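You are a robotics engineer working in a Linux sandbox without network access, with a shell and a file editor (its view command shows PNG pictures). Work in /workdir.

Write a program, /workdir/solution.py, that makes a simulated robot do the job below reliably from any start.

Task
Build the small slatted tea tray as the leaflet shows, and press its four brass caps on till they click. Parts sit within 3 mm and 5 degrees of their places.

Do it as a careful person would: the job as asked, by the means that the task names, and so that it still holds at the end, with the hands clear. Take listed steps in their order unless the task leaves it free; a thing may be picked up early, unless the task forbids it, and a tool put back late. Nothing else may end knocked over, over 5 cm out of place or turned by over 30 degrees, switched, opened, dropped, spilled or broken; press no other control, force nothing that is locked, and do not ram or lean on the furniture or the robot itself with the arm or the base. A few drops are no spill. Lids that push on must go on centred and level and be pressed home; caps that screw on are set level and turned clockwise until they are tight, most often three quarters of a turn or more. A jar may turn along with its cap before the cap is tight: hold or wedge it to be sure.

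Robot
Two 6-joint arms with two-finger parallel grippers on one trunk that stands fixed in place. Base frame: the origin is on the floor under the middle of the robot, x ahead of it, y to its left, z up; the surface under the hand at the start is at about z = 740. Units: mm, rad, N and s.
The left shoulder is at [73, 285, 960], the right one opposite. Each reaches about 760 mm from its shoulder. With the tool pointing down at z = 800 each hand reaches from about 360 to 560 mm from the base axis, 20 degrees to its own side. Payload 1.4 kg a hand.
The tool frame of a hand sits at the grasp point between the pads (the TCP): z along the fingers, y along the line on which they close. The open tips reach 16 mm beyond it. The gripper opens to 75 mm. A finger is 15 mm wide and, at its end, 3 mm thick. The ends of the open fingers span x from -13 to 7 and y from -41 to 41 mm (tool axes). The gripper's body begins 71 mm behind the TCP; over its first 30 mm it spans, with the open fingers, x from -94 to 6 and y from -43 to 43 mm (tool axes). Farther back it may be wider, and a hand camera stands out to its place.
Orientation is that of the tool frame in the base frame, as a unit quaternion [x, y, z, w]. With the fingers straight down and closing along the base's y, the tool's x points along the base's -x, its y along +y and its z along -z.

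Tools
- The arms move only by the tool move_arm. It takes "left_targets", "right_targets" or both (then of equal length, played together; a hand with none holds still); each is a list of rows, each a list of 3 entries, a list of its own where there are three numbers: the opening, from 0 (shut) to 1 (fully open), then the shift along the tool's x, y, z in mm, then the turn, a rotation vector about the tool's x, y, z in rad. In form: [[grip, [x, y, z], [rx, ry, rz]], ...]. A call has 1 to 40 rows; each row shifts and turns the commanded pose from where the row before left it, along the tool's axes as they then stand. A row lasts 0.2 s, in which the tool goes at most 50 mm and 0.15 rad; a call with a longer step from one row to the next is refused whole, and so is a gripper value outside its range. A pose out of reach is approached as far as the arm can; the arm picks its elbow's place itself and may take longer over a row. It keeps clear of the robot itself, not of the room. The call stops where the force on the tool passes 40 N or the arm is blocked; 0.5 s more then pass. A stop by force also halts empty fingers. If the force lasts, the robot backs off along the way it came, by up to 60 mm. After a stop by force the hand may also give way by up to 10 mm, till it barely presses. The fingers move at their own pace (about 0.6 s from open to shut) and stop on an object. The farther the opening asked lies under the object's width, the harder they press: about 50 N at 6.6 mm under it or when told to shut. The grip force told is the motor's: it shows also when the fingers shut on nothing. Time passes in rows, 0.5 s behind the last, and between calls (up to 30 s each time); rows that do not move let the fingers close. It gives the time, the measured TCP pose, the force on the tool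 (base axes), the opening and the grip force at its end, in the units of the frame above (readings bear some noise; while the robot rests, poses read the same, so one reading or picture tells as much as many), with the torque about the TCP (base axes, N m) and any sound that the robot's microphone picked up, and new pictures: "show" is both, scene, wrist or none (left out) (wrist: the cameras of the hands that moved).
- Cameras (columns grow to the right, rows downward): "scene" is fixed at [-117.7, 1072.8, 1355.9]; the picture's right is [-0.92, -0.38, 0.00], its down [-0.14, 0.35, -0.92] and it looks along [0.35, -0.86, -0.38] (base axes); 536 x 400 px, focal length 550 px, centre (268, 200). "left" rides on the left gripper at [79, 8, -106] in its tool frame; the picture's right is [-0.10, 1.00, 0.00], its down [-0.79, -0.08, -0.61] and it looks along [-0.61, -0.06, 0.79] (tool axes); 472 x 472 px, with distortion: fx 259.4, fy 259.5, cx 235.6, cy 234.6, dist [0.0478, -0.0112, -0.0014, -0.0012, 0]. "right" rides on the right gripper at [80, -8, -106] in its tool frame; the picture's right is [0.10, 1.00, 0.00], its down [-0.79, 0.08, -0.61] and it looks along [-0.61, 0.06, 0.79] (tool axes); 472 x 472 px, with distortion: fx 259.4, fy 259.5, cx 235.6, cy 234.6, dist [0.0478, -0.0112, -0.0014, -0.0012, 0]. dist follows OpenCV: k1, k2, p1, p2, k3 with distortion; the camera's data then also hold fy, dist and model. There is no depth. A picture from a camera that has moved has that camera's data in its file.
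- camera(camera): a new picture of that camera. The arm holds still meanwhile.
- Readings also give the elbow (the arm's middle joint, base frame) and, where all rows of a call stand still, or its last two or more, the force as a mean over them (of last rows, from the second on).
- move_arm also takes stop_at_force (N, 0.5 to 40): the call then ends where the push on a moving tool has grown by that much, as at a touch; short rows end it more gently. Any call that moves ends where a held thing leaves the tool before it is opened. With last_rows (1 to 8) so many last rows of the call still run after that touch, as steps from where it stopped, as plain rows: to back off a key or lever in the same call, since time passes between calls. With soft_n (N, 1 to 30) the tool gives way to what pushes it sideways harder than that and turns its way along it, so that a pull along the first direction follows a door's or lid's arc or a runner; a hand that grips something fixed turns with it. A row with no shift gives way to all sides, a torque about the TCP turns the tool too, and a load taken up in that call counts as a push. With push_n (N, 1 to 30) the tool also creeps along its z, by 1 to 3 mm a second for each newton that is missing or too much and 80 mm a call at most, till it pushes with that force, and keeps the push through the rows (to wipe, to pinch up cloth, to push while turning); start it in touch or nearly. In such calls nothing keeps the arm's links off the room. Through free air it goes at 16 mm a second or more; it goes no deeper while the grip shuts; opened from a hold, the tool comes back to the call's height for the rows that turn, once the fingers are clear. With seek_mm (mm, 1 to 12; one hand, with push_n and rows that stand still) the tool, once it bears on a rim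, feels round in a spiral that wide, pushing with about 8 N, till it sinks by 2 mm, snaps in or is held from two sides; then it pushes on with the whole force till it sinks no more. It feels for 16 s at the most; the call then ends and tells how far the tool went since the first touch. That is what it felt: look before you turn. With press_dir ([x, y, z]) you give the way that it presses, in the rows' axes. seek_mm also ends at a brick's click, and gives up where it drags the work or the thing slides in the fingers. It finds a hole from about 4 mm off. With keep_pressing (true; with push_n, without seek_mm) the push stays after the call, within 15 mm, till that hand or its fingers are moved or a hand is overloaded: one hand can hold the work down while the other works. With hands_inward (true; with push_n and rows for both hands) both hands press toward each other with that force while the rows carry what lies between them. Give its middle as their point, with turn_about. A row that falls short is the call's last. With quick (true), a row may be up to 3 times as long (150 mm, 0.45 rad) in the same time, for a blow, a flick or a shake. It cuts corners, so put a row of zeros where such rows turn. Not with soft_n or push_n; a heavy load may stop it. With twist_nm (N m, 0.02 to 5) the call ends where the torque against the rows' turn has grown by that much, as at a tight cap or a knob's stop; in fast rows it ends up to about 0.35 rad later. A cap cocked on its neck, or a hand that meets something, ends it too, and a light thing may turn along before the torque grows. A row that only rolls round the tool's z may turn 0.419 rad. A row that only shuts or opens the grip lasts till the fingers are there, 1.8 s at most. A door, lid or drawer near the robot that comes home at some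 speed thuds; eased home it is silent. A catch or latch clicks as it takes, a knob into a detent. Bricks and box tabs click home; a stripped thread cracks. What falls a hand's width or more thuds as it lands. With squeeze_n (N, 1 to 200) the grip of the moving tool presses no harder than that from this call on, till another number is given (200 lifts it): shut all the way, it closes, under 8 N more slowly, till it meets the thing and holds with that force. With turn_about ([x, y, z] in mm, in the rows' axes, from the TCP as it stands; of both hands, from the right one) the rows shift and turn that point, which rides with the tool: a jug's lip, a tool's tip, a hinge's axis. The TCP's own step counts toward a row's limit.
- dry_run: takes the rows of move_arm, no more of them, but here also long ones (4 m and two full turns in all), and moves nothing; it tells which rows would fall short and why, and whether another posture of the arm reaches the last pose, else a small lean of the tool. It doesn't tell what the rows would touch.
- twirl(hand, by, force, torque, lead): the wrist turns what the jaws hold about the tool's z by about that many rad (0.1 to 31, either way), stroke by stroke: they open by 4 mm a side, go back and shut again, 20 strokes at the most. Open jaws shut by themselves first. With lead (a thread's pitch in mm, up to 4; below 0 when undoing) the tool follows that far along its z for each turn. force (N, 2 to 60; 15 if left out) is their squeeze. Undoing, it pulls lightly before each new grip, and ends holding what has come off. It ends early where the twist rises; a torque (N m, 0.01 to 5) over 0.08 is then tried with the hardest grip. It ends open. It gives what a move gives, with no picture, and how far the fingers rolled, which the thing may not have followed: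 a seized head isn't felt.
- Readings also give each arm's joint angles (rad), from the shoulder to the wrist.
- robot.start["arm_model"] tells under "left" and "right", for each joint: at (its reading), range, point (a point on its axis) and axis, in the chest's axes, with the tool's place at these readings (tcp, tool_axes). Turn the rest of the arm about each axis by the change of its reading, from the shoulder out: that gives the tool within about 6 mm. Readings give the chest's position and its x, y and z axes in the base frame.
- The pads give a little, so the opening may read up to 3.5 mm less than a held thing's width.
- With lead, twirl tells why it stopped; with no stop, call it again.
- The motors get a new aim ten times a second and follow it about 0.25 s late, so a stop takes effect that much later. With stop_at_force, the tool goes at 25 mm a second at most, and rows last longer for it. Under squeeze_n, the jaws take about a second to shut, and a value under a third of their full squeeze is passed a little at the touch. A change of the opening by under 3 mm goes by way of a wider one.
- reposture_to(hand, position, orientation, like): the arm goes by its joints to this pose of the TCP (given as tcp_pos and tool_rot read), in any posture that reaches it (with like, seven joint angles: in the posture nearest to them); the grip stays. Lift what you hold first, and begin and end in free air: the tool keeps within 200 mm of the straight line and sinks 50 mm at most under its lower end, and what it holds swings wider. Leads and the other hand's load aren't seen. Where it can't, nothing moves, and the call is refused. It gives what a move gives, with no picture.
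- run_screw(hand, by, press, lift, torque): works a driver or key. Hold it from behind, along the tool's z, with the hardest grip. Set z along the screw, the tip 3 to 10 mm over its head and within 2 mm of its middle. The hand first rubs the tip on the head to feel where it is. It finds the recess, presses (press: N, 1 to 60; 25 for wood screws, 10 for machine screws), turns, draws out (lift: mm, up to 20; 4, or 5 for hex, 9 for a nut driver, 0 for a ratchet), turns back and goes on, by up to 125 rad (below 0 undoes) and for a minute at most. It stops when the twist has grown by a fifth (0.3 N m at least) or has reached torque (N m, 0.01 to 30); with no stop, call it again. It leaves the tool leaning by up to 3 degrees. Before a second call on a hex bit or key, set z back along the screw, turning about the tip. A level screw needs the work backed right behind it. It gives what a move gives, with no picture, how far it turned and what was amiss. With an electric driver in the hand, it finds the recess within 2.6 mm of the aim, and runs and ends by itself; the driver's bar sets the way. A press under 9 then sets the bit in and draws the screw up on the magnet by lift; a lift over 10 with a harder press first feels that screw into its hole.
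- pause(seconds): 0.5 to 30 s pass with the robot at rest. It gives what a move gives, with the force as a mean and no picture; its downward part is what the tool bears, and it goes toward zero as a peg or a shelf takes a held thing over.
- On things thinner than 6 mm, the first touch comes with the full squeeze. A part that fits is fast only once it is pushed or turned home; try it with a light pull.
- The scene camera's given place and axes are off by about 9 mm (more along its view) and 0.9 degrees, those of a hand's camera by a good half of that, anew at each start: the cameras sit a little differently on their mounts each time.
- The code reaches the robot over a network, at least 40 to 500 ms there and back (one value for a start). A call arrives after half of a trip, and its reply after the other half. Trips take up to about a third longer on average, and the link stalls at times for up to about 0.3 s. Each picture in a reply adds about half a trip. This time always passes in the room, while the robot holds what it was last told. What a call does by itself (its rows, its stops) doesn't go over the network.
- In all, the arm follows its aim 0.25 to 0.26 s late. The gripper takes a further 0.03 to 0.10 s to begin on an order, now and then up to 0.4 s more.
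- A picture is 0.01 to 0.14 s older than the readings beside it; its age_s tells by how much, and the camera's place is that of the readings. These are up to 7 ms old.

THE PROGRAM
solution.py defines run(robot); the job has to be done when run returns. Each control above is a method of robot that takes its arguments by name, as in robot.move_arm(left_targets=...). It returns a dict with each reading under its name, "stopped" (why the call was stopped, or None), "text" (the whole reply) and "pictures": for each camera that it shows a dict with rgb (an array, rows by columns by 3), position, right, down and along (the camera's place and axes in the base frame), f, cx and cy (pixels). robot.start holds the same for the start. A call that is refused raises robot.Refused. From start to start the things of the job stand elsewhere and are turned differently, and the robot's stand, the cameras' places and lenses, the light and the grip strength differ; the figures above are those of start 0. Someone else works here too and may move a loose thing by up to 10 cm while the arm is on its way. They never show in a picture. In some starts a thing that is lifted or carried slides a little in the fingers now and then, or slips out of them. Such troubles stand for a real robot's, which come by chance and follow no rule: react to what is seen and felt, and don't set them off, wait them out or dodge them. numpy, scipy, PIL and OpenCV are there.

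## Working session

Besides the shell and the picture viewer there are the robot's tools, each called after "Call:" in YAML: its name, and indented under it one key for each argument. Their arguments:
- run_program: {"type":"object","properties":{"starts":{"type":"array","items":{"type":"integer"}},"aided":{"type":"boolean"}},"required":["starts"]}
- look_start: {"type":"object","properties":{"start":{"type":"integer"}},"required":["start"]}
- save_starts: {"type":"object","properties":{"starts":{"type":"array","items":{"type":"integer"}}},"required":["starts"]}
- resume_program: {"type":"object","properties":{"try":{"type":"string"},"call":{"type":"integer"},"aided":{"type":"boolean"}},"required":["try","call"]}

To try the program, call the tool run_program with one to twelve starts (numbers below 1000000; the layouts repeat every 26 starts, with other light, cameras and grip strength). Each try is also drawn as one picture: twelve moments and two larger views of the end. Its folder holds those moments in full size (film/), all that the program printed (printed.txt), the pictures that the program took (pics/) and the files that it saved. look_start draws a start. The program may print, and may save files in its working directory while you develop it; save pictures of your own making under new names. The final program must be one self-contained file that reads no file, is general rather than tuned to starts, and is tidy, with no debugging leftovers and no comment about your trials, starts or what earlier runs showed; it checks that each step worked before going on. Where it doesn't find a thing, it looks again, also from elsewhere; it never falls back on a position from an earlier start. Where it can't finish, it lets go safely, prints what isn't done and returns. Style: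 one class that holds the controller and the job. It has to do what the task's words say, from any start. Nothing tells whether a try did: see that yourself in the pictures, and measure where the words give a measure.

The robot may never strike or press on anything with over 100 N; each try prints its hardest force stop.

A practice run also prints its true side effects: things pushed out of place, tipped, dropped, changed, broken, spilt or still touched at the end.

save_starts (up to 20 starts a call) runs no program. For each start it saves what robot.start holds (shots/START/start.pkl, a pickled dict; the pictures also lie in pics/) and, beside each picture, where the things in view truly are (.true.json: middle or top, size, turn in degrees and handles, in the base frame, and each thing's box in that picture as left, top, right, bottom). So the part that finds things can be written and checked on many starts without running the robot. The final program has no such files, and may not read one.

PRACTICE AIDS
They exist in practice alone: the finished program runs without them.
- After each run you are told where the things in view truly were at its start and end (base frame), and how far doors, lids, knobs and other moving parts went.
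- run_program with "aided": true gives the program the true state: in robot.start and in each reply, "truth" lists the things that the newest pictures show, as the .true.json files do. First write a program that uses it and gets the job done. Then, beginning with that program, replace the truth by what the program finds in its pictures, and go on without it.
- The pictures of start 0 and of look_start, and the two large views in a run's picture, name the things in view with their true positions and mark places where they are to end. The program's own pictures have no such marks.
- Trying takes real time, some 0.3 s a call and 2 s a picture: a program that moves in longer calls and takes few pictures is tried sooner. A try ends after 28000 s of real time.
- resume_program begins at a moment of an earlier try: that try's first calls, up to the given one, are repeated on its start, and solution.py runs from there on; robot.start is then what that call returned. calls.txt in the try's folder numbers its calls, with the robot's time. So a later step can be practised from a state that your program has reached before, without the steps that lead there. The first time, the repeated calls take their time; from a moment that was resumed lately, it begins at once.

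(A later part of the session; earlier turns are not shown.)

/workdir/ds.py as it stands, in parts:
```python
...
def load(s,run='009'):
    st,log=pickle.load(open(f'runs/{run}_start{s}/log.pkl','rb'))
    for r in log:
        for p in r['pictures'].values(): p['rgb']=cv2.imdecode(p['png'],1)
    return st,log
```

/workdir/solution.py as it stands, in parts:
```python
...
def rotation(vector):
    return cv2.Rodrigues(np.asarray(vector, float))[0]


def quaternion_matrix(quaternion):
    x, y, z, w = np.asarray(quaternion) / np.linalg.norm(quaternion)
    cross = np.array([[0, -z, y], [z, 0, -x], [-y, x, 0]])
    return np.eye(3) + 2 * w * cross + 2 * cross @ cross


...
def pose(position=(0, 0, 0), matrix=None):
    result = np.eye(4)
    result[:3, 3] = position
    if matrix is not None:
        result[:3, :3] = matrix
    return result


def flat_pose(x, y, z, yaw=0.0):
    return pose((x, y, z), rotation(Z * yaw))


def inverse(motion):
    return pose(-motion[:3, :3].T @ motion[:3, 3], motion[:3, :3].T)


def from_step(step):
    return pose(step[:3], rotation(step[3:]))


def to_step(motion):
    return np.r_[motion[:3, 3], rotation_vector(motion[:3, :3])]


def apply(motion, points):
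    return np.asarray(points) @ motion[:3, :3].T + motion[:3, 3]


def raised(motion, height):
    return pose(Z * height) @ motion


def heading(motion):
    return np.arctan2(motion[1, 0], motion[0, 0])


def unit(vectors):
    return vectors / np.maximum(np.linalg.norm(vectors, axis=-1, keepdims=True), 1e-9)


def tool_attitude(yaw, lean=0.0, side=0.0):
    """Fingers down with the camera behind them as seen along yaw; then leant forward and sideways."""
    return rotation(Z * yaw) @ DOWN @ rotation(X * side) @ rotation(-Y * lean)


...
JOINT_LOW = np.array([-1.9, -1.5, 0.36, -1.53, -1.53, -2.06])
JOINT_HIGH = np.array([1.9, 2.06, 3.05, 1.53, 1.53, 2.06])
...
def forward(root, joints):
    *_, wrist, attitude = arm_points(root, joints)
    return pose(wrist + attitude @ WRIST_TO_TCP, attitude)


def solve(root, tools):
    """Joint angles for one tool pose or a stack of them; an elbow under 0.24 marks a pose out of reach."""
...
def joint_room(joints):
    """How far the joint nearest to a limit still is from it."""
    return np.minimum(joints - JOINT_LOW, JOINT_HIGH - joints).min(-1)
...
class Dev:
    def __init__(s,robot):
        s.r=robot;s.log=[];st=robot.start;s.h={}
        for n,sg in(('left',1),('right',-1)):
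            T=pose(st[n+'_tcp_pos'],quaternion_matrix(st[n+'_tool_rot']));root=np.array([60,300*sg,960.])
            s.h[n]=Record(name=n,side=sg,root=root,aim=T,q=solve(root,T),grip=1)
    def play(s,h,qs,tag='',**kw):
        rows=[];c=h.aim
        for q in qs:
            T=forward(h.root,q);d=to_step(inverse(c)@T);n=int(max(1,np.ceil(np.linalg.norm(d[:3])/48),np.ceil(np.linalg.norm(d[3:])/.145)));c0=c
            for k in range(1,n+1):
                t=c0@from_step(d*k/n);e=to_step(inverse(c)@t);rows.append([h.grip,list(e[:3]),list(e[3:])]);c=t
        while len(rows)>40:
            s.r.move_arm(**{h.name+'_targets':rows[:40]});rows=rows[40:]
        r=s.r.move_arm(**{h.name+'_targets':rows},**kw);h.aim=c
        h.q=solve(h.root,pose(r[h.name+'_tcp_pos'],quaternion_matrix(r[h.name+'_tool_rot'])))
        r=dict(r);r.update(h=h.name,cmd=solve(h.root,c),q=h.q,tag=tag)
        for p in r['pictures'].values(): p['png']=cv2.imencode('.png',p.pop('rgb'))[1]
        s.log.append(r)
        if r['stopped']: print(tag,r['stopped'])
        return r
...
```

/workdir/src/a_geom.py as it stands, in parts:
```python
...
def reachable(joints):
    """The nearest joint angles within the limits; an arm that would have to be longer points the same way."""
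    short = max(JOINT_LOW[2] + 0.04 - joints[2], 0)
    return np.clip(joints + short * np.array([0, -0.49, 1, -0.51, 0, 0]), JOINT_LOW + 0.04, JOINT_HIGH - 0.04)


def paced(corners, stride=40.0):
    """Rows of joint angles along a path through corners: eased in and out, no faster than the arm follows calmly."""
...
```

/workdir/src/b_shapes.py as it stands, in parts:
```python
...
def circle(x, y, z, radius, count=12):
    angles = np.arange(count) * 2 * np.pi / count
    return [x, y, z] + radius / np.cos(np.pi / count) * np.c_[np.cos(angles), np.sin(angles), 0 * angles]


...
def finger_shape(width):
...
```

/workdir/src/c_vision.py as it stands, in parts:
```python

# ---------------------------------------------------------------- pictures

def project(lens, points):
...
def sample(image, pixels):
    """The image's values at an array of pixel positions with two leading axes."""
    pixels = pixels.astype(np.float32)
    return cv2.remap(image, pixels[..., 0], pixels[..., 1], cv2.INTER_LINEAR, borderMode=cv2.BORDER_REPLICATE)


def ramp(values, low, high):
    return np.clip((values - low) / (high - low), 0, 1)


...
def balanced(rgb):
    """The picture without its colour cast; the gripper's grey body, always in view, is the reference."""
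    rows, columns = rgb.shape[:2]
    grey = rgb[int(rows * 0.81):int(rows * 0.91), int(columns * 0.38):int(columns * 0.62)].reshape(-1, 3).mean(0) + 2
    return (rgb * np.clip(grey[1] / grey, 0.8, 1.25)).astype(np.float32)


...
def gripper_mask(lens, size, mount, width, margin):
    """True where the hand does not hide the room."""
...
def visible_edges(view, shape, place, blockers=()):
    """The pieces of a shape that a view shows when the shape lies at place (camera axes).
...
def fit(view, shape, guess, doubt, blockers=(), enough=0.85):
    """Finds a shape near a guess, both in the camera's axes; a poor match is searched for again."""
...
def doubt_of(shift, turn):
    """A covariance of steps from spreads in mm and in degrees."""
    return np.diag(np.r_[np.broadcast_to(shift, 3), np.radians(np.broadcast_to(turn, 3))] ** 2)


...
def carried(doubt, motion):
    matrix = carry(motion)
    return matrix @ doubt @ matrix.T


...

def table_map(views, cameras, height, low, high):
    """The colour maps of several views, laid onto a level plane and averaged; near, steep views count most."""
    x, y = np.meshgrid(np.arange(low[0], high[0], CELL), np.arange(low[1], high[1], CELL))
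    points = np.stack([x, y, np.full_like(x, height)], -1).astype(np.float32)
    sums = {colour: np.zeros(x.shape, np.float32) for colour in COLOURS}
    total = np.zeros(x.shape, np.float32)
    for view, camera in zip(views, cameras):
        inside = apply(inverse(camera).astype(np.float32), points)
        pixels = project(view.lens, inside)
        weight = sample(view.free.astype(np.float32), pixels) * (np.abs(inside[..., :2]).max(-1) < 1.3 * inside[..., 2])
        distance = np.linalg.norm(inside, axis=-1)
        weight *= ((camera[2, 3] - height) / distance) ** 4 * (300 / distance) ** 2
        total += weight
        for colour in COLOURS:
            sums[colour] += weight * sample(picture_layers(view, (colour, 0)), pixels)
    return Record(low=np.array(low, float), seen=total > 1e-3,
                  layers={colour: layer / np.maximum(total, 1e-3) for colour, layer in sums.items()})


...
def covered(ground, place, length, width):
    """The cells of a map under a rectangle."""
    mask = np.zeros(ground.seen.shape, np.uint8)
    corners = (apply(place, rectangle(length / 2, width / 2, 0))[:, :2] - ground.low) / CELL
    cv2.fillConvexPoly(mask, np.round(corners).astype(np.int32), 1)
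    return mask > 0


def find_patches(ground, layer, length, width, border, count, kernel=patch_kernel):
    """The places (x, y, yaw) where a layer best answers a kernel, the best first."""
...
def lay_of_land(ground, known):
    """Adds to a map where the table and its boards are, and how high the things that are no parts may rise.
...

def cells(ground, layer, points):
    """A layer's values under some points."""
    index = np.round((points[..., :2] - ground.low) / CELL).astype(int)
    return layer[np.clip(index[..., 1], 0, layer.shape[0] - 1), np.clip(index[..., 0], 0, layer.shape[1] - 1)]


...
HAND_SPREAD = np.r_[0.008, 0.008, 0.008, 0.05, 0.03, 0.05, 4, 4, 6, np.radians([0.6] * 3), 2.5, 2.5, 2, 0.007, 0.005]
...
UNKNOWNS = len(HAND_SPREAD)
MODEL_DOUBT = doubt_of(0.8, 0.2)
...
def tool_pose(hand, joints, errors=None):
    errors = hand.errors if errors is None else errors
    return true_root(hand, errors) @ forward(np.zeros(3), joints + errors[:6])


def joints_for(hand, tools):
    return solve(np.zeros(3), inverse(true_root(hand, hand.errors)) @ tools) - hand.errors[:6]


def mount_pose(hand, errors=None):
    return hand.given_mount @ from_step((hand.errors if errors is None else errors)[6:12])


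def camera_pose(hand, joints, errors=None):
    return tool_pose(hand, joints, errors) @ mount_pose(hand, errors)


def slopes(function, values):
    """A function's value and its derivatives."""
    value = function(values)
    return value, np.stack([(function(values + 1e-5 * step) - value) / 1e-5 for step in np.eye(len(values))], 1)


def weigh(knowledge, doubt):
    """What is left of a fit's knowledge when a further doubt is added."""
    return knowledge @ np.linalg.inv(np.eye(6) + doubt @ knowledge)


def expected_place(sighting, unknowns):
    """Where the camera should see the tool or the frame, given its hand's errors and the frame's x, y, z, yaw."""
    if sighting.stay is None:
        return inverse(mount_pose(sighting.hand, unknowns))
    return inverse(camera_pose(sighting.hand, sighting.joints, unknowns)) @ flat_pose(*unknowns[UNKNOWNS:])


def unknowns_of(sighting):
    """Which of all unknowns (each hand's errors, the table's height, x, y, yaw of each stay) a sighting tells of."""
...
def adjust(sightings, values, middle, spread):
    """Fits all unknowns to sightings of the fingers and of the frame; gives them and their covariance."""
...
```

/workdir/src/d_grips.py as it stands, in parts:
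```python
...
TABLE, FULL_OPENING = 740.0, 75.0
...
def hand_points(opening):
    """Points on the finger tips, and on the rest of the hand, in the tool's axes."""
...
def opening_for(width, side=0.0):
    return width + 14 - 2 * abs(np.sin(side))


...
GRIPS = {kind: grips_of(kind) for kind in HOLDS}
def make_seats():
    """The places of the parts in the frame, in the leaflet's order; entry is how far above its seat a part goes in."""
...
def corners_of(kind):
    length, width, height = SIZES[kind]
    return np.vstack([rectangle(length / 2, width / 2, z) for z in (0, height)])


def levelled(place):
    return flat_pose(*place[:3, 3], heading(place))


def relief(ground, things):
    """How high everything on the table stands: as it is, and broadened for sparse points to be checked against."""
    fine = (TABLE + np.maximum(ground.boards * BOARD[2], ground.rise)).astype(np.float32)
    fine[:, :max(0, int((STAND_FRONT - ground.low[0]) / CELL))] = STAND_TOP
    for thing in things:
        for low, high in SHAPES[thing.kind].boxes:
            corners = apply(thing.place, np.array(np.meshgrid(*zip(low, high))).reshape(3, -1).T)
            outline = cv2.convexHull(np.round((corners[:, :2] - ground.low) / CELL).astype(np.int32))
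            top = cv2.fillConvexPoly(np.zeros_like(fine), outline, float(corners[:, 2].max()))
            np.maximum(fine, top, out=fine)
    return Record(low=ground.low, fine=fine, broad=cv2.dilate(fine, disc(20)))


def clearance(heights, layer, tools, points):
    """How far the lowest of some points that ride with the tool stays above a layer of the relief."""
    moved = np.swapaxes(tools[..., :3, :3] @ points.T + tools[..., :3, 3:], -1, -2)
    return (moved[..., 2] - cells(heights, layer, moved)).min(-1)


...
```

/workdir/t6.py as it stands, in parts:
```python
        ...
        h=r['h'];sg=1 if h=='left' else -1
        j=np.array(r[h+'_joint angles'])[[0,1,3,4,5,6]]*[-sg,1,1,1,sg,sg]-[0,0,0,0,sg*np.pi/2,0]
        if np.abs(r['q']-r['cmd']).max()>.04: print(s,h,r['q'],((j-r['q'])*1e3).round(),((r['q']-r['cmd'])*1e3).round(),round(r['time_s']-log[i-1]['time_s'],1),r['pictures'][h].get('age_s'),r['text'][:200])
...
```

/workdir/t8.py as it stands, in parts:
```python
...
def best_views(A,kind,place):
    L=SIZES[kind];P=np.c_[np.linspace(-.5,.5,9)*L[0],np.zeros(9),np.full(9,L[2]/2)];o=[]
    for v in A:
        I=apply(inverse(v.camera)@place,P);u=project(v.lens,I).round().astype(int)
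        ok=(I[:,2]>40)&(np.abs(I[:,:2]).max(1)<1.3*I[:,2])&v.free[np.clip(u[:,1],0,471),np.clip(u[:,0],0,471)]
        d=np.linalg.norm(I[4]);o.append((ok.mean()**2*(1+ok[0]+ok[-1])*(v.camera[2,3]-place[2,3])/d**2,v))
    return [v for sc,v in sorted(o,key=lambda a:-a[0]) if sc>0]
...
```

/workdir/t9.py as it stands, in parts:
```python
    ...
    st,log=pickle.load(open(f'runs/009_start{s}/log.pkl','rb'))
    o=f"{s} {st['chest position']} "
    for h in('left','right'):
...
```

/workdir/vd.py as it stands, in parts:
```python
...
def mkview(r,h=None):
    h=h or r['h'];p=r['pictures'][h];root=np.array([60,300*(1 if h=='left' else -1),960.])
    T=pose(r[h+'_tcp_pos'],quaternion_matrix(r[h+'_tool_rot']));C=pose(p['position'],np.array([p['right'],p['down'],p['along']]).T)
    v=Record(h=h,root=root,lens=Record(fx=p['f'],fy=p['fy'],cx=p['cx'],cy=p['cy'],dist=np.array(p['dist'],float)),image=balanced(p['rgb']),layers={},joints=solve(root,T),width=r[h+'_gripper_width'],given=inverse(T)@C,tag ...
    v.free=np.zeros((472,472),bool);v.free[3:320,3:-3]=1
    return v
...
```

View /workdir/v/a.png

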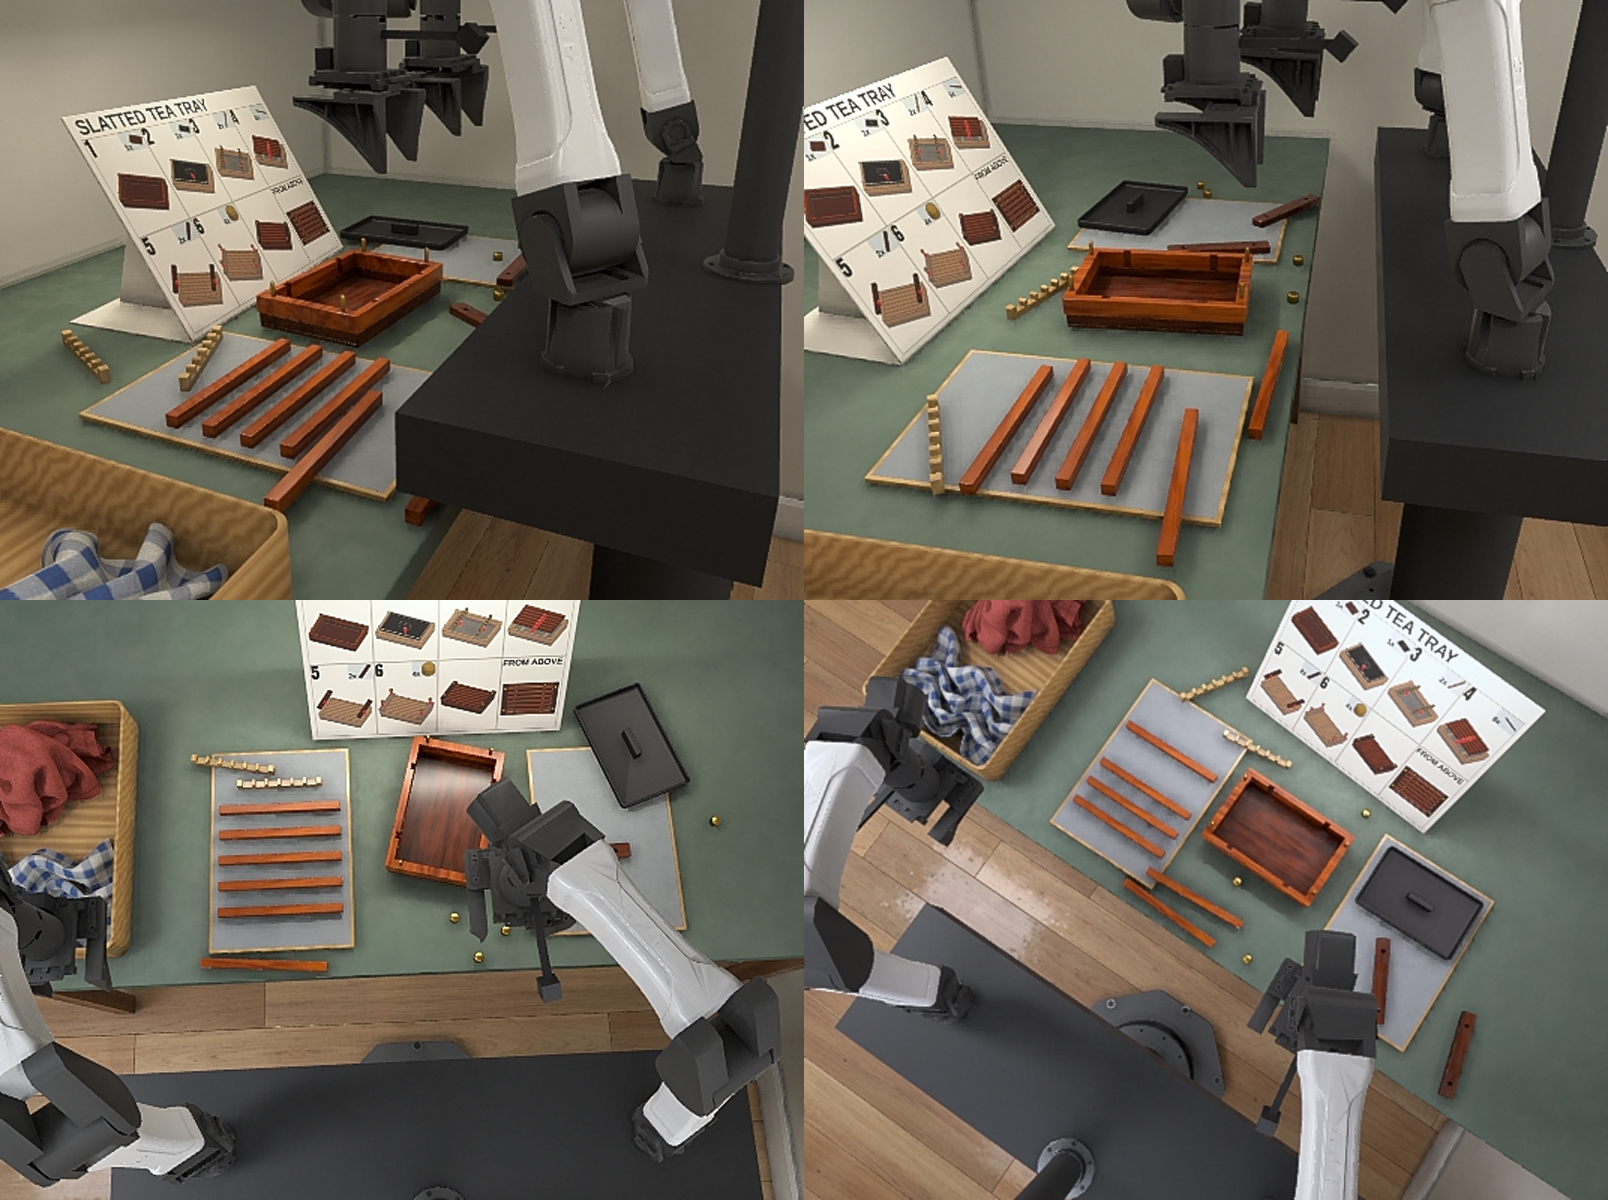

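```bash
cd /workdir && python3 - <<'E'
import pickle,numpy as np
def tri(obs):
    A=np.zeros((3,3));b=np.zeros(3)
    for s,(u,v) in obs:
        p=pickle.load(open(f'shots/{s}/start.pkl','rb'))['pictures']['scene']
        d=np.array(p['along'])+np.array(p['right'])*(u/1.5-p['cx'])/p['f']+np.array(p['down'])*(v/1.5-p['cy'])/p['f'];d/=np.linalg.norm(d)
        M=np.eye(3)-np.outer(d,d);A+=M;b+=M@p['position']
    return np.linalg.solve(A,b).round()
print(tri([(7,(397,412)),(13,(586,438)),(17,(121,302))]),tri([(7,(397,487)),(13,(583,497))]))
E
cat > src/e_job.py <<'E'


# ---------------------------------------------------------------- the job

FRICTION = np.array([5.5, 17.0, 8.0, 6.0, 9.0, 7.0]) / 1000
RUN_UP = np.array([22.0, 0.0, 22.0, -20.0, -30.0, 28.0]) / 1000
PARKED = (40, 230, 0)
SURVEY = [PARKED, (0, 200, 0), (-45, 230, 0), (-42, 400, 10), (-3, 380, 8), (32, 400, 10), (20, 540, 25),
          (-8, 540, 25), (-35, 540, 25)]
MAP_LOW, MAP_HIGH = (60, -720), (900, 600)


class TrayBuilder:
    """Drives the two arms and builds the tray. A step that fails raises RuntimeError and is tried anew."""

    def __init__(self, robot):
        self.robot = robot
        self.random = np.random.default_rng(0)
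        self.hands = [self.make_hand(number, name) for number, name in enumerate(('left', 'right'))]
        self.seats = make_seats()
        self.parts = []
        self.frame = self.ground = self.heights = self.reply = None

    # ------------------------------------------------------------ moving

    def make_hand(self, number, name):
        start, side = self.robot.start, 1 - 2 * number
        hand = Record(number=number, name=name, side=side, root=np.add(start['chest position'], (60, 300 * side, 0)),
                      errors=np.zeros(UNKNOWNS), trim=np.array([0, -0.006, 0, 0, 0, 0]), drift=np.zeros(6),
                      grip=1.0, held=None, parked=False)
        self.read(hand, start)
        hand.aim, hand.goal = hand.reading, hand.joints
        picture = start['pictures'][name]
        axes = np.array([picture['right'], picture['down'], picture['along']]).T
        hand.given_mount = inverse(hand.reading) @ pose(picture['position'], axes)
        return hand

    def read(self, hand, reply):
        self.reply = reply
        hand.reading = pose(reply[hand.name + '_tcp_pos'], quaternion_matrix(reply[hand.name + '_tool_rot']))
        hand.joints, hand.width = solve(hand.root, hand.reading), reply[hand.name + '_gripper_width']
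        hand.tool = tool_pose(hand, hand.joints)

    def play(self, hand, path, look=False):
        """Moves along rows of joint angles, leading each joint by its friction; gives a view at the end if asked."""
        rows = []
        for joints in path:
            hand.drift = np.clip(hand.drift + (joints - hand.goal) / 0.002, -1, 1)
            hand.goal = joints
            start = hand.aim
            led = np.clip(joints + hand.trim + FRICTION * hand.drift, JOINT_LOW, JOINT_HIGH)
            whole = to_step(inverse(start) @ forward(hand.root, led))
            count = int(max(np.linalg.norm(whole[:3]) / 49, np.linalg.norm(whole[3:]) / 0.148)) + 1
            for number in range(count):
                aim = start @ from_step(whole * (number + 1) / count)
                step, hand.aim = to_step(inverse(hand.aim) @ aim), aim
                rows.append([hand.grip, step[:3].tolist(), step[3:].tolist()])
        while rows:
            batch, rows = rows[:40], rows[40:]
            show = 'wrist' if look and not rows else 'none'
            self.read(hand, self.robot.move_arm(**{hand.name + '_targets': batch}, show=show))
            if self.reply['stopped']:
                reason = self.reply['stopped']
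                self.regain(hand)
                raise RuntimeError(f'the {hand.name} arm stopped: {reason}')
        return self.view(hand) if look else None

    def regain(self, hand):
        """After a stop the commanded pose is unknown: draw back a little, then command a pose outright."""
        up = hand.reading[2, :3] * 20
        self.read(hand, self.robot.move_arm(**{hand.name + '_targets': [[hand.grip, up.tolist(), [0, 0, 0]]] * 2}))
        self.robot.reposture_to(hand=hand.name, position=self.reply[hand.name + '_tcp_pos'],
                                orientation=self.reply[hand.name + '_tool_rot'], like=self.reply[hand.name + '_joint angles'])
        hand.aim, hand.goal = hand.reading, hand.joints

    def view(self, hand):
        picture = self.reply['pictures'][hand.name]
        lens = Record(fx=picture['f'], fy=picture['fy'], cx=picture['cx'], cy=picture['cy'],
                      dist=np.array(picture['dist'], float))
        view = Record(hand=hand, lens=lens, image=balanced(picture['rgb']), layers={}, joints=hand.joints, width=hand.width)
        self.orient(view)
        return view

    @staticmethod
    def orient(view):
        """Brings a view up to date with what is known of its hand's errors."""
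        view.camera = camera_pose(view.hand, view.joints)
        view.free = gripper_mask(view.lens, view.image.shape[:2], mount_pose(view.hand), view.width, 3)

    def set_opening(self, hand, opening):
        hand.grip = float(np.clip(opening / FULL_OPENING, 0, 1))
        self.play(hand, [hand.goal])

    @staticmethod
    def lifted(hand, joints, height):
        return reachable(joints_for(hand, raised(tool_pose(hand, joints), height)))

    def headroom(self, hand, joints):
        """How far the hand and its load are above everything on the table."""
        tool = tool_pose(hand, joints)
        if self.heights is None:
            return tool[2, 3] - TABLE - 100
        points = np.vstack(hand_points(hand.grip * FULL_OPENING))
        if hand.held:
            corners = corners_of(hand.held.kind)
            outline = np.vstack([np.linspace(a, b, 9) for a, b in zip(corners[:4], corners[[1, 2, 3, 0]])])
            points = np.vstack([points, apply(hand.hold, outline)])
        return clearance(self.heights, self.heights.broad, tool, points)

    def route(self, hand, end):
        """Corners of a way to some joint angles that passes over everything, if need be with the arm drawn in."""
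        def drawn_in(joints):
            return reachable(joints + max(1.35 - joints[2], 0) * np.array([0, -0.62, 1, -0.38, 0, 0]))

        start, best = hand.goal, None
        for stops in ([start, end], [start, drawn_in(start), drawn_in(end), end]):
            way = np.vstack([np.linspace(a, b, int(np.abs(b - a).max() / 0.05) + 2) for a, b in zip(stops, stops[1:])])
            needs = np.array([max(28 - self.headroom(hand, joints), 0) for joints in way])
            needs = np.array([needs[max(index - 2, 0):index + 3].max() for index in range(len(needs))])
            if best is None or needs[1:-1].sum() + 300 < best[1][1:-1].sum():
                best = way, needs
        return [start] + [self.lifted(hand, joints, need) if need else joints for joints, need in zip(*best)] + [end]

    def travel(self, hand, joints, look=False):
        """Goes a long way, and ends with every joint coming from its usual side."""
        for other in self.hands:
            if other is not hand and not other.parked and hand.parked:
                self.park(other)
        hand.parked = False
        before = reachable(joints - RUN_UP - (0, 0.04, 0, -0.04, 0, 0))
        return self.play(hand, paced(self.route(hand, before)) + [(before + joints) / 2, joints, joints], look)

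    def lookout(self, hand, bearing, distance, lean):
        bearing = np.radians(bearing) * hand.side
        position = np.r_[hand.root[:2] + distance * np.array([np.cos(bearing), np.sin(bearing)]), TABLE + 210]
        return reachable(solve(hand.root, pose(position, tool_attitude(bearing, np.radians(lean)))))

    def park(self, hand):
        hand.parked = False
        self.travel(hand, self.lookout(hand, *PARKED))
        hand.parked = True

    def column(self, hand, tool, start, end, stride=8.0):
        """Rows straight up or down between two heights above a pose."""
        heights = np.linspace(start, end, int(abs(end - start) / stride) + 2)[1:]
        return [reachable(joints_for(hand, raised(tool, height))) for height in heights]

    def land(self, hand, tool, tolerance=0.7, rise=20.0, look=False):
        """Comes down to a pose in free air, again and again till the readings agree with it; the joints are sticky."""
        top = reachable(joints_for(hand, raised(tool, rise)))
        for attempt in range(5):
            before = reachable(top - RUN_UP)
            corners = [hand.goal, self.lifted(hand, hand.goal, max(tool[2, 3] + rise - hand.tool[2, 3], 0)), before]
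            self.play(hand, paced(corners) + [top] + self.column(hand, tool, rise, 0) + [hand.goal] * 0)
            miss = to_step(inverse(hand.tool) @ tool_pose(hand, hand.goal))
            across = np.linalg.norm((hand.tool[:3, :3] @ miss[:3]) * (1, 1, 0.5)) + 40 * np.linalg.norm(miss[3:])
            if across < tolerance + 0.1 * attempt:
                break
            hand.trim = np.clip(hand.trim + (0.9, 0.6)[attempt > 0] * (hand.goal - hand.joints), -0.06, 0.06)
        return self.play(hand, [hand.goal], True) if look else None

    def rise(self, hand, height, look=False):
        return self.play(hand, self.column(hand, tool_pose(hand, hand.goal), 0, height, 12.0), look)

    # ------------------------------------------------------------ getting to know the robot and the table

    def calibrate(self):
        """Finds the frame, and learns the errors of both arms and cameras from views of the fingers and of it."""
        for hand in sorted(self.hands, key=lambda hand: abs(hand.tool[1, 3])):
            self.park(hand)
        sightings, views = [], []
        for hand in self.hands:
            views += self.survey(hand)
            sightings += self.sight_fingers(hand)
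        middle, spread = np.r_[np.zeros(2 * UNKNOWNS), TABLE], np.r_[HAND_SPREAD, HAND_SPREAD, 1.5]
        values, _ = self.adopt(sightings, middle, middle, spread)
        for view in views:
            self.orient(view)
        start = self.spot_frame(views)
        middle, values, spread = np.r_[middle, start], np.r_[values, start], np.r_[spread, 25, 25, 0.1]
        values, doubt = self.adopt(sightings, values, middle, spread)
        for hand in self.hands[::-1]:
            for joints in self.viewpoints(hand, flat_pose(*values[-3:-1], TABLE + 33)):
                view = self.travel(hand, joints, look=True)
                sighting = Record(hand=hand, stay=0, joints=view.joints)
                index = unknowns_of(sighting)
                guess = expected_place(sighting, values[index])
                _, matrix = slopes(lambda own: to_step(inverse(guess) @ expected_place(sighting, own)), values[index])
                found = fit(view, SHAPES['frame'], guess,
                            matrix @ doubt[np.ix_(index, index)] @ matrix.T + 2 * carried(MODEL_DOUBT, inverse(guess)))
                if found.support > 0.75:
                    sighting.place = found.place
                    sighting.knowledge = weigh(found.knowledge, carried(MODEL_DOUBT, inverse(found.place)))
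                    sightings.append(sighting)
                    values, doubt = self.adopt(sightings, values, middle, spread)
                views.append(view)
        self.frame = Record(kind='frame', place=flat_pose(*values[-3:-1], values[-4], values[-1]))
        for view in views:
            self.orient(view)
        return views

    def adopt(self, sightings, values, middle, spread):
        values, doubt = adjust(sightings, values, middle, spread)
        for hand in self.hands:
            hand.errors = values[hand.number * UNKNOWNS:][:UNKNOWNS]
            hand.tool = tool_pose(hand, hand.joints)
        return values, doubt

    def survey(self, hand):
        hand.grip = 0.0
        return [self.travel(hand, self.lookout(hand, *station), look=True) for station in SURVEY]

    def sight_fingers(self, hand):
        sightings = []
        self.travel(hand, self.lookout(hand, -3, 400, 8))
        for opening in (34.0, FULL_OPENING):
            self.set_opening(hand, opening)
            view = self.play(hand, [hand.goal], look=True)
            view.free[3:int(0.68 * len(view.free)), 3:-3] = True
            found = fit(view, finger_shape(view.width), inverse(hand.given_mount),
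                        carried(np.diag(HAND_SPREAD[6:12] ** 2), hand.given_mount))
            sightings.append(Record(hand=hand, stay=None, place=found.place,
                                    knowledge=weigh(found.knowledge, doubt_of(0.4, 0.3))))
        hand.grip = 0.0
        return sightings

    @staticmethod
    def spot_frame(views):
        ground = table_map(views, TABLE + 30, (200, -400), (800, 400))
        patches = find_patches(ground, ground.layers['red'], *SIZES['frame'][:2], 30, 1)
        if not patches:
            raise RuntimeError('the frame is not in sight')
        return patches[0]

    def viewpoints(self, hand, target, count=8):
        """Postures, as unlike as may be, from which the hand's camera looks at a place."""
        centre, choice = target[:3, 3], []
        bearing = np.arctan2(*(centre - hand.root)[1::-1])
        for _ in range(3000):
            attitude = tool_attitude(*self.random.uniform((bearing - 1.5, -0.2, -0.4), (bearing + 1.5, 0.5, 0.4)))
            eye = centre - attitude @ (-0.28, 0, 0.96) * self.random.uniform(190, 330)
            tool = pose(eye - attitude @ hand.given_mount[:3, 3], attitude)
            joints = joints_for(hand, tool)
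            if joint_room(joints) > 0.1 and tool[2, 3] > TABLE + 130 and tool[0, 3] < centre[0] + 30:
                choice.append(joints)
        choice = np.array(choice[:150])
        chosen = [choice[np.argmax(choice[:, 5])]]
        while len(chosen) < count:
            apart = np.linalg.norm((choice[:, None] - chosen) * (2, 1, 1, 1, 1, 0.6), axis=2).min(1)
            chosen.append(choice[np.argmax(apart)])
        return sorted(chosen, key=lambda joints: joints[5])

    def take_stock(self, views):
        """Finds the loose parts that are still needed, and maps the table."""
        ground = table_map(views, TABLE + 10, MAP_LOW, MAP_HIGH)
        self.parts = []
        free = ~covered(ground, self.frame.place, *SIZES['frame'][:2])
        self.gather(ground, views, ['pan'], free)
        lay_of_land(ground, [self.frame] + self.parts)
        self.gather(ground, views, ['slat', 'rail', 'bearer', 'cap'], free & ground.table & ~ground.other)
        self.ground = ground
        self.update_heights()

    def gather(self, ground, views, kinds, region):
        """Adds the best sightings of some kinds to the parts; of two that lie in the same place the better stays."""
        wanted = {kind: sum(seat.kind == kind and not seat.filled for seat in self.seats) for kind in kinds}
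        found = [self.examine(ground, views, kind, flat_pose(x, y, TABLE + 4, yaw))
                 for kind in kinds if wanted[kind]
                 for x, y, yaw in find_patches(ground, ground.layers[SHAPES[kind].colour] * region, *SIZES[kind][:2],
                                               14 if kind == 'pan' else 10, wanted[kind] + (1 if kind == 'pan' else 4))]
        for part in sorted(found, key=lambda part: -part.score):
            if part.score > 0.8 and wanted[part.kind] and not any(overlap(part, other) for other in self.parts):
                wanted[part.kind] -= 1
                self.parts.append(part)

    def examine(self, ground, views, kind, place):
        """Fits a part in the two views that show its place best, and scores it."""
        part = Record(kind=kind, place=place, doubt=doubt_of((6, 4, 4), (1, 3, 2.5)), score=0.0)
        for view in best_views(views, kind, place)[:2]:
            found = self.observe(view, part, part.doubt + carried(MODEL_DOUBT, inverse(part.place) @ view.camera) * 3,
                                 [self.frame], 0.5)
            part.score += (found.support + found.colour) / 2
        if kind in ('slat', 'rail'):
            ends = np.outer(SIZES[kind][0] / 2 + np.array([-16, -10, 10, 16]), X)
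            red = [cells(ground, ground.layers['red'], apply(part.place, ends * sign)) for sign in (1, -1)]
            part.score += 0.3 * (min(end @ (0.5, 0.5, -0.5, -0.5) for end in red) - 0.5)
        return part

    @staticmethod
    def observe(view, thing, doubt, others, needed):
        """Fits a thing in a view, where other things may hide it; it is put where it is seen if the fit is good."""
        guess = inverse(view.camera) @ thing.place
        blockers = [(inverse(thing.place) @ other.place, SHAPES[other.kind].boxes) for other in others]
        found = fit(view, SHAPES[thing.kind], guess, doubt, blockers)
        found.good = found.support > needed
        if found.good:
            thing.place, thing.doubt = view.camera @ found.place, found.doubt
        return found

    def seated(self):
        return [Record(kind=seat.kind, place=self.frame.place @ seat.place) for seat in self.seats if seat.filled]

    def things(self, *left_out):
        return [thing for thing in [self.frame] + self.seated() + self.parts
                if not any(thing is other for other in left_out + tuple(hand.held for hand in self.hands))]

    def update_heights(self):
        self.heights = relief(self.ground, self.things())

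    # ------------------------------------------------------------ planning

    @staticmethod
    def pose_costs(hand, tools, openings, heights, tips=True):
        """What it costs the hand to be at some poses and to come down to them; openings go with the first axis."""
        room = np.minimum(joint_room(joints_for(hand, tools)), joint_room(joints_for(hand, raised(tools, 30))))
        costs = np.where(room > 0.07, 2 * ramp(room, 0.3, 0.07) ** 2, np.inf)
        for opening in np.unique(openings):
            chosen = np.isfinite(costs) & (openings == opening).reshape(-1, *[1] * (costs.ndim - 1))
            ends, rest = hand_points(opening)
            gap = clearance(heights, heights.broad, tools[chosen], rest)
            costs[chosen] += np.where(gap > 0, 2 * ramp(gap, 10, 0) ** 2, np.inf)
            if tips:
                costs[chosen] += 8 * ramp(clearance(heights, heights.fine, tools[chosen], ends), -3, -12)
        return costs

    def grip_costs(self, hand, kind, place, heights, rolling=False, seat=False):
        """For each grip on a part at a place: its least cost, and the tool's pose in the part's axes then."""
        grips = GRIPS[kind]
        tools = grips.tools if rolling else grips.tools[:, :1]
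        costs = self.pose_costs(hand, place @ tools, grips.widths + (4 if seat else 14), heights, not seat)
        costs = (costs + (grips.sides[:tools.shape[1], None] / 0.2) ** 2).reshape(len(tools), -1)
        return costs.min(1), tools.reshape(len(tools), -1, 4, 4)[np.arange(len(tools)), costs.argmin(1)]

    def direct_plans(self, part, seat):
        heights = relief(self.ground, self.things(part))
        for hand in self.hands:
            take, tools = self.grip_costs(hand, part.kind, levelled(part.place), heights, rolling=True)
            give, _ = self.grip_costs(hand, part.kind, self.frame.place @ seat.place, heights, seat=True)
            costs = take + give + GRIPS[part.kind].prices
            best = costs.argmin()
            yield Record(cost=costs[best], part=part, hand=hand, tool=tools[best], width=GRIPS[part.kind].widths[best],
                         spot=None)

    # ------------------------------------------------------------ taking and giving

    def pick(self, plan):
        hand, part = plan.hand, plan.part
        others = self.things(part)
        hand.grip = opening_for(plan.width) / FULL_OPENING
        view = self.travel(hand, reachable(joints_for(hand, raised(levelled(part.place) @ plan.tool, 65))), look=True)
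        if not self.observe(view, part, doubt_of((5, 4, 3), (1.5, 2, 2.5)), others, 0.55).good:
            raise RuntimeError(f'the {part.kind} is not where it was')
        view = self.land(hand, raised(self.grasping_pose(part, plan.tool), 22), 2.0, look=True)
        if not self.observe(view, part, part.doubt + doubt_of(1.0, 0.4), others, 0.5).good:
            raise RuntimeError(f'the {part.kind} is not where it was')
        tool = self.grasping_pose(part, plan.tool)
        self.land(hand, raised(tool, 20), 1.2, rise=12)
        self.play(hand, self.column(hand, tool, 20, 0))
        self.set_opening(hand, 0)
        if not -4.5 < hand.width - plan.width < 2.5:
            width = hand.width
            self.set_opening(hand, opening_for(plan.width))
            self.rise(hand, 60)
            raise RuntimeError(f'the fingers closed to {width} mm on the {part.kind}')
        hand.held, hand.hold = part, squared(inverse(hand.tool) @ part.place, part.kind)
        self.update_heights()
        view = self.rise(hand, 50, look=True)
        self.observe_held(view, doubt_of((2, 0.4, 2), (0.6, 3, 0.5)))

    @staticmethod
    def grasping_pose(part, tool):
        """The tool's pose for a grip on a part that may lie aslant: level, at the part's height there."""
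        level = levelled(part.place)
        return raised(level @ tool, apply(part.place, tool[:3, 3] * (1, 1, 0))[2] - level[2, 3])

    def observe_held(self, view, doubt):
        """Measures how the part sits in the fingers; the doubt is in the tool's axes."""
        hand = view.hand
        hand.held.place = hand.tool @ hand.hold
        found = self.observe(view, hand.held, carried(doubt, inverse(hand.hold)), [], 0.5)
        hand.hold = inverse(hand.tool) @ hand.held.place
        return found

    def observe_frame(self, view):
        held = [view.hand.held] if view.hand.held else []
        found = self.observe(view, self.frame, doubt_of((3, 3, 2), (0.4, 0.4, 1.0)), self.seated() + held, 0.55)
        if not found.good:
            raise RuntimeError('the frame is not where it was')

    def insert(self, hand, seat):
        part = hand.held
        turns = GRIPS[part.kind].turns
        costs = self.pose_costs(hand, (self.frame.place @ seat.place @ turns @ inverse(hand.hold))[None],
                                np.array([hand.width + 4]), self.heights, False)[0]
        turn = turns[costs.argmin()]

        def seating():
            if part.kind == 'cap':
                hand.hold = hand.hold @ flat_pose(0, 0, 0, heading(inverse(hand.hold) @ first_hold))
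            return self.frame.place @ seat.place @ turn @ inverse(hand.hold)

        first_hold = hand.hold
        view = self.travel(hand, reachable(joints_for(hand, raised(seating(), seat.entry + 45))), look=True)
        self.observe_held(view, doubt_of((2, 0.3, 2), (0.3, 2, 0.3)))
        self.observe_frame(view)
        hover = seat.entry + (16 if part.kind == 'cap' else 6)
        for attempt in range(5):
            view = self.land(hand, raised(seating(), hover), 1.0, look=True)
            self.observe_held(view, doubt_of((1, 0.3, 1), (0.3, 1, 0.3)))
            self.observe_frame(view)
            tool = seating()
            self.land(hand, raised(tool, seat.entry + 3), 0.5)
            self.play(hand, self.column(hand, tool, seat.entry + 3, seat.entry - 7, 4.0))
            if hand.tool[2, 3] - tool[2, 3] < seat.entry - 4:
                break
        else:
            raise RuntimeError(f'the {part.kind} does not go in')
        self.play(hand, self.column(hand, tool, seat.entry - 7, 2 if part.kind == 'slat' else -1, 6.0))
        if part.kind == 'cap':
            self.press(hand, tool)
        self.set_opening(hand, hand.width + (6 if part.kind == 'slat' else 10))
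        hand.held = None
        self.parts = [other for other in self.parts if other is not part]
        view = self.rise(hand, 50, look=True)
        seat.filled = True
        self.update_heights()

    def press(self, hand, tool):
        for depth in range(10, 70, 10):
            self.play(hand, self.column(hand, tool, 10 - depth, -depth, 6.0))
            if 'click' in self.reply['text']:
                break
        self.play(hand, self.column(hand, tool, -depth, 0, 12.0))

    def build(self):
        self.take_stock(self.calibrate())
        for seat in self.seats:
            plans = [plan for part in self.parts if part.kind == seat.kind for plan in self.direct_plans(part, seat)]
            plan = min(plans, key=lambda plan: plan.cost)
            self.pick(plan)
            self.insert(plan.hand, seat)
        for hand in self.hands:
            self.park(hand)


def run(robot):
    TrayBuilder(robot).build()
E
python3 - <<'E'
import os;os.chdir('/workdir')
s=open('src/c_vision.py').read()
s=s.replace("def table_map(views, cameras, height, low, high):","def table_map(views, height, low, high):")
s=s.replace("""    for view, camera in zip(views, cameras):
        inside = apply(inverse(camera).astype(np.float32), points)""","""    for view in views:
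        inside = apply(inverse(view.camera).astype(np.float32), points)""")
s=s.replace("((camera[2, 3] - height)","((view.camera[2, 3] - height)")
s=s.replace('''def cells(ground''','''def best_views(views, kind, place):
    """The views that show a part, those first that show all of it from near and steeply."""
    length, _, height = SIZES[kind]
    line = apply(place, np.linspace((-length / 2, 0, height / 2), (length / 2, 0, height / 2), 9))

    def merit(view):
        inside = apply(inverse(view.camera), line)
        shown = sample(view.free.astype(np.float32), project(view.lens, inside)[None])[0] > 0.5
        shown &= (inside[:, 2] > 40) & (np.abs(inside[:, :2]).max(1) < 1.3 * inside[:, 2])
        return shown.mean() ** 2 * (1 + shown[::8].sum()) * (view.camera[2, 3] - place[2, 3]) / (inside[4] @ inside[4])

    return sorted([view for view in views if merit(view) > 0], key=merit, reverse=True)


def overlap(first, second):
    """Whether much of one part's middle line lies within the other, so that they cannot both be there."""
    def share(one, other):
        line = np.outer(np.linspace(-0.5, 0.5, 11) * SIZES[one.kind][0], X)
        inside = np.abs(apply(inverse(other.place) @ one.place, line)[:, :2]) < np.array(SIZES[other.kind][:2]) / 2 + 3
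        return inside.all(1).mean()

    return max(share(first, second), share(second, first)) > 0.3


def cells(ground''')
open('src/c_vision.py','w').write(s)
s=open('src/d_grips.py').read()
s=s.replace('''def relief(''','''def squared(hold, kind):
    """How a part that lay so in the tool's axes sits once the pads have closed on it."""
    height = SIZES[kind][2]
    middle, across = apply(hold, Z * height / 2), hold[1, :3]
    if kind == 'cap':
        axis = unit(across * (1, 1, 0))
    else:
        axis = np.eye(3)[np.abs(across[:2]).argmax()]
    axis = hold[:3, :3] @ axis * np.sign(across @ axis)
    matrix = rotation(unit(np.cross(axis, Y)) * np.arccos(min(axis[1], 1))) @ hold[:3, :3]
    return pose(middle * (1, kind == 'frame', 1) - matrix[:, 2] * height / 2, matrix)


def relief(''')
open('src/d_grips.py','w').write(s)
E
cat > dev.py <<'E'


# ================================================================ DEV ONLY
import pickle, time as _t, traceback
np.set_printoptions(precision=1, suppress=True, linewidth=200)
LOG = open('log.txt', 'w')
D = Record(job=None, n=0, calls=0, views=[], opts={})
def log(*a):
    t = D.job.reply['time_s'] if D.job else 0
    print(f'[{D.calls} {t:.0f}s]', *a, file=LOG, flush=True)
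def fmt(step): return f'{step[:3]} {np.degrees(step[3:])}'
def overlay(v, items):
    S = 2
    im = cv2.resize(np.clip(v.image[..., ::-1], 0, 255).astype(np.uint8), None, fx=S, fy=S, interpolation=cv2.INTER_CUBIC)
    for it in items:
        e = visible_edges(v, *it)
        for u, o in zip(e.pixels, e.outline):
            cv2.circle(im, tuple(((u + .5) * S * 16 - 8).astype(int)), 12, (0, 255, 0) if o else (255, 255, 0), -1, cv2.LINE_AA, 4)
    return im[:700]
_observe = TrayBuilder.observe
def observe(view, thing, doubt, others, needed):
    before = thing.place
    f = _observe(view, thing, doubt, others, needed)
    if hasattr(view, 'n') and view.n == D.n and D.job.heights is not None and not D.opts.get('quiet'):
        bl = [(inverse(view.camera @ f.place) @ o.place, SHAPES[o.kind].boxes) for o in others]
        view.items.append((SHAPES[thing.kind], f.place, bl))
        cv2.imwrite(f'v{view.n:03d}.jpg', overlay(view, view.items), [1, 88])
        log(f'  v{view.n} {thing.kind} sup {f.support:.2f} col {f.colour:.2f} n {f.seen:.0f} moved', fmt(to_step(inverse(before) @ view.camera @ f.place)), 'sd', np.sqrt(np.diag(f.doubt))[:3], '' if f.good else 'BAD')
        D.fits.append(Record(n=view.n, kind=thing.kind, before=before, place=view.camera @ f.place, doubt=doubt, others=[(o.kind, o.place) for o in others], support=f.support))
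    return f
TrayBuilder.observe = staticmethod(observe)
D.fits = []
_view = TrayBuilder.view
def view(self, hand):
    v = _view(self, hand); D.n += 1; v.n = D.n; v.items = []
    D.views.append(Record(n=v.n, png=cv2.imencode('.png', self.reply['pictures'][hand.name]['rgb'])[1], lens=v.lens, joints=v.joints, width=v.width, hand=hand.number, truth=self.reply.get('truth'), call=D.calls))
    return v
TrayBuilder.view = view
def truth_near(kind, place):
    best = None
    for t in (D.job.reply.get('truth') or []):
        if kind in t['name'] and 'board' not in t['name']:
            d = apply(place, Z * t['size'][2] / 2) - t['centre'] if kind != 'cap' or 1 else 0
            if best is None or np.linalg.norm(d) < np.linalg.norm(best[0]): best = d, t
    return best
def wrap(name, before=None, after=None):
    f = getattr(TrayBuilder, name, None)
    if f is None: return
    def g(self, *a, **k):
        if before: before(self, *a, **k)
        r = f(self, *a, **k)
        if after: after(self, r, *a, **k)
        return r
    setattr(TrayBuilder, name, g)
def a_play(s, r, hand, path, look=False, **k):
    if D.opts.get('moves') and s.heights is not None:
        g = tool_pose(hand, hand.goal)
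        snd = [l for l in s.reply['text'].splitlines() if 'sound' in l.lower() or 'heard' in l.lower()]
        log(f'    play {len(path)} z {g[2,3]-TABLE:.1f} off', hand.tool[:3, 3] - g[:3, 3], 'q', (hand.joints - hand.goal) * 1e3, 'F', np.round(s.reply[hand.name + '_contact_force']), 'w', hand.width, *snd)
wrap('play', after=a_play)
def a_stock(s, r, *a):
    log('stock', ' '.join(f'{p.kind}{np.round(p.place[:3,3]).astype(int).tolist()}:{p.score:.2f}' for p in s.parts))
    log('frame', s.frame.place[:3, 3], np.degrees(heading(s.frame.place)))
wrap('take_stock', after=a_stock)
def b_pick(s, plan):
    A = plan.tool[:3, :3]
    log(f'PICK {plan.part.kind} {plan.hand.name} cost {plan.cost:.1f} at', plan.part.place[:3, 3], 'tool', plan.tool[:3, 3], 'z', np.degrees(np.arcsin(A[:2, 2])), 'spot', None if plan.spot is None else plan.spot[:3, 3])
wrap('pick', before=b_pick)
wrap('insert', before=lambda s, hand, seat: log('INSERT', seat.kind, seat.place[:3, 3]))
class Spy:
    def __init__(s, r): s.r = r; s.start = r.start; s.Refused = r.Refused
    def __getattr__(s, n):
        def f(**k):
            D.calls += 1
            r = getattr(s.r, n)(**k)
            if r.get('stopped'): log('STOP', n, r['stopped'])
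            if n != 'move_arm': log('call', n, r['text'][:150].replace('\n', ' | '))
            return r
        return f
def dump():
    j = D.job
    pickle.dump(dict(views=D.views, fits=D.fits, hands=j.hands), open('views.pkl', 'wb'))
def run(robot):
    D.opts = OPTS
    D.job = job = TrayBuilder(Spy(robot))
    try:
        OPTS.get('main', TrayBuilder.build)(job)
    except Exception:
        log(traceback.format_exc()); print(traceback.format_exc()[-300:])
    dump()
    print('filled', ''.join(s.kind[0] if s.filled else '-' for s in job.seats), job.reply['time_s'], D.calls)
E
cat > mk.sh <<'E'
#!/bin/bash
# mk.sh [opts.py] : dev build ; mk.sh final : final build
cd /workdir
if [ "$1" = final ]; then cat src/[a-e]_*.py > solution.py; else cat src/[a-e]_*.py dev.py ${1:-opts.py} > solution.py; fi
python3 -c "import ast;ast.parse(open('solution.py').read())" && wc -l solution.py
E
chmod +x mk.sh; echo "OPTS=dict(moves=1)" > opts.py; ./mk.sh; time python3 -c "
import os;os.chdir('/tmp');exec(open('/workdir/solution.py').read())"
```

```text
[164. 431. 850.] [156. 450. 804.]
1389 solution.py
real	0m0.598s
user	0m0.430s
sys	0m0.046s
```

```bash
cd /workdir && python3 - <<'E'
import pickle,numpy as np
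def hit(s,u,v,z):
    p=pickle.load(open(f'shots/{s}/start.pkl','rb'))['pictures']['scene']
    d=np.array(p['along'])+np.array(p['right'])*(u/1.5-p['cx'])/p['f']+np.array(p['down'])*(v/1.5-p['cy'])/p['f']
    return (p['position']+d*(z-p['position'][2])/d[2]).round()
for z in (840,857,880):
  print(z,hit(7,397,412,z),hit(13,586,438,z),hit(13,574,128,z),hit(17,121,302,z),hit(4,400,462,z),hit(4,130,472,z))
E
sed -i 's/^STAND_FRONT, STAND_TOP = .*//' src/d_grips.py && sed -i 's/^PAD = /STAND_FRONT, STAND_TOP = 165.0, 865.0\nPAD = /' src/d_grips.py && ./mk.sh
```

```text
840 [175. 413. 840.] [158. 420. 840.] [ 170. -420.  840.] [165. 433. 840.] [164.  44. 840.] [168. 422. 840.]
857 [162. 439. 857.] [160. 442. 857.] [ 172. -362.  857.] [167. 426. 857.] [164.  44. 857.] [167. 416. 857.]
880 [144. 475. 880.] [163. 471. 880.] [ 174. -285.  880.] [170. 415. 880.] [164.  44. 880.] [167. 407. 880.]
1390 solution.py
```

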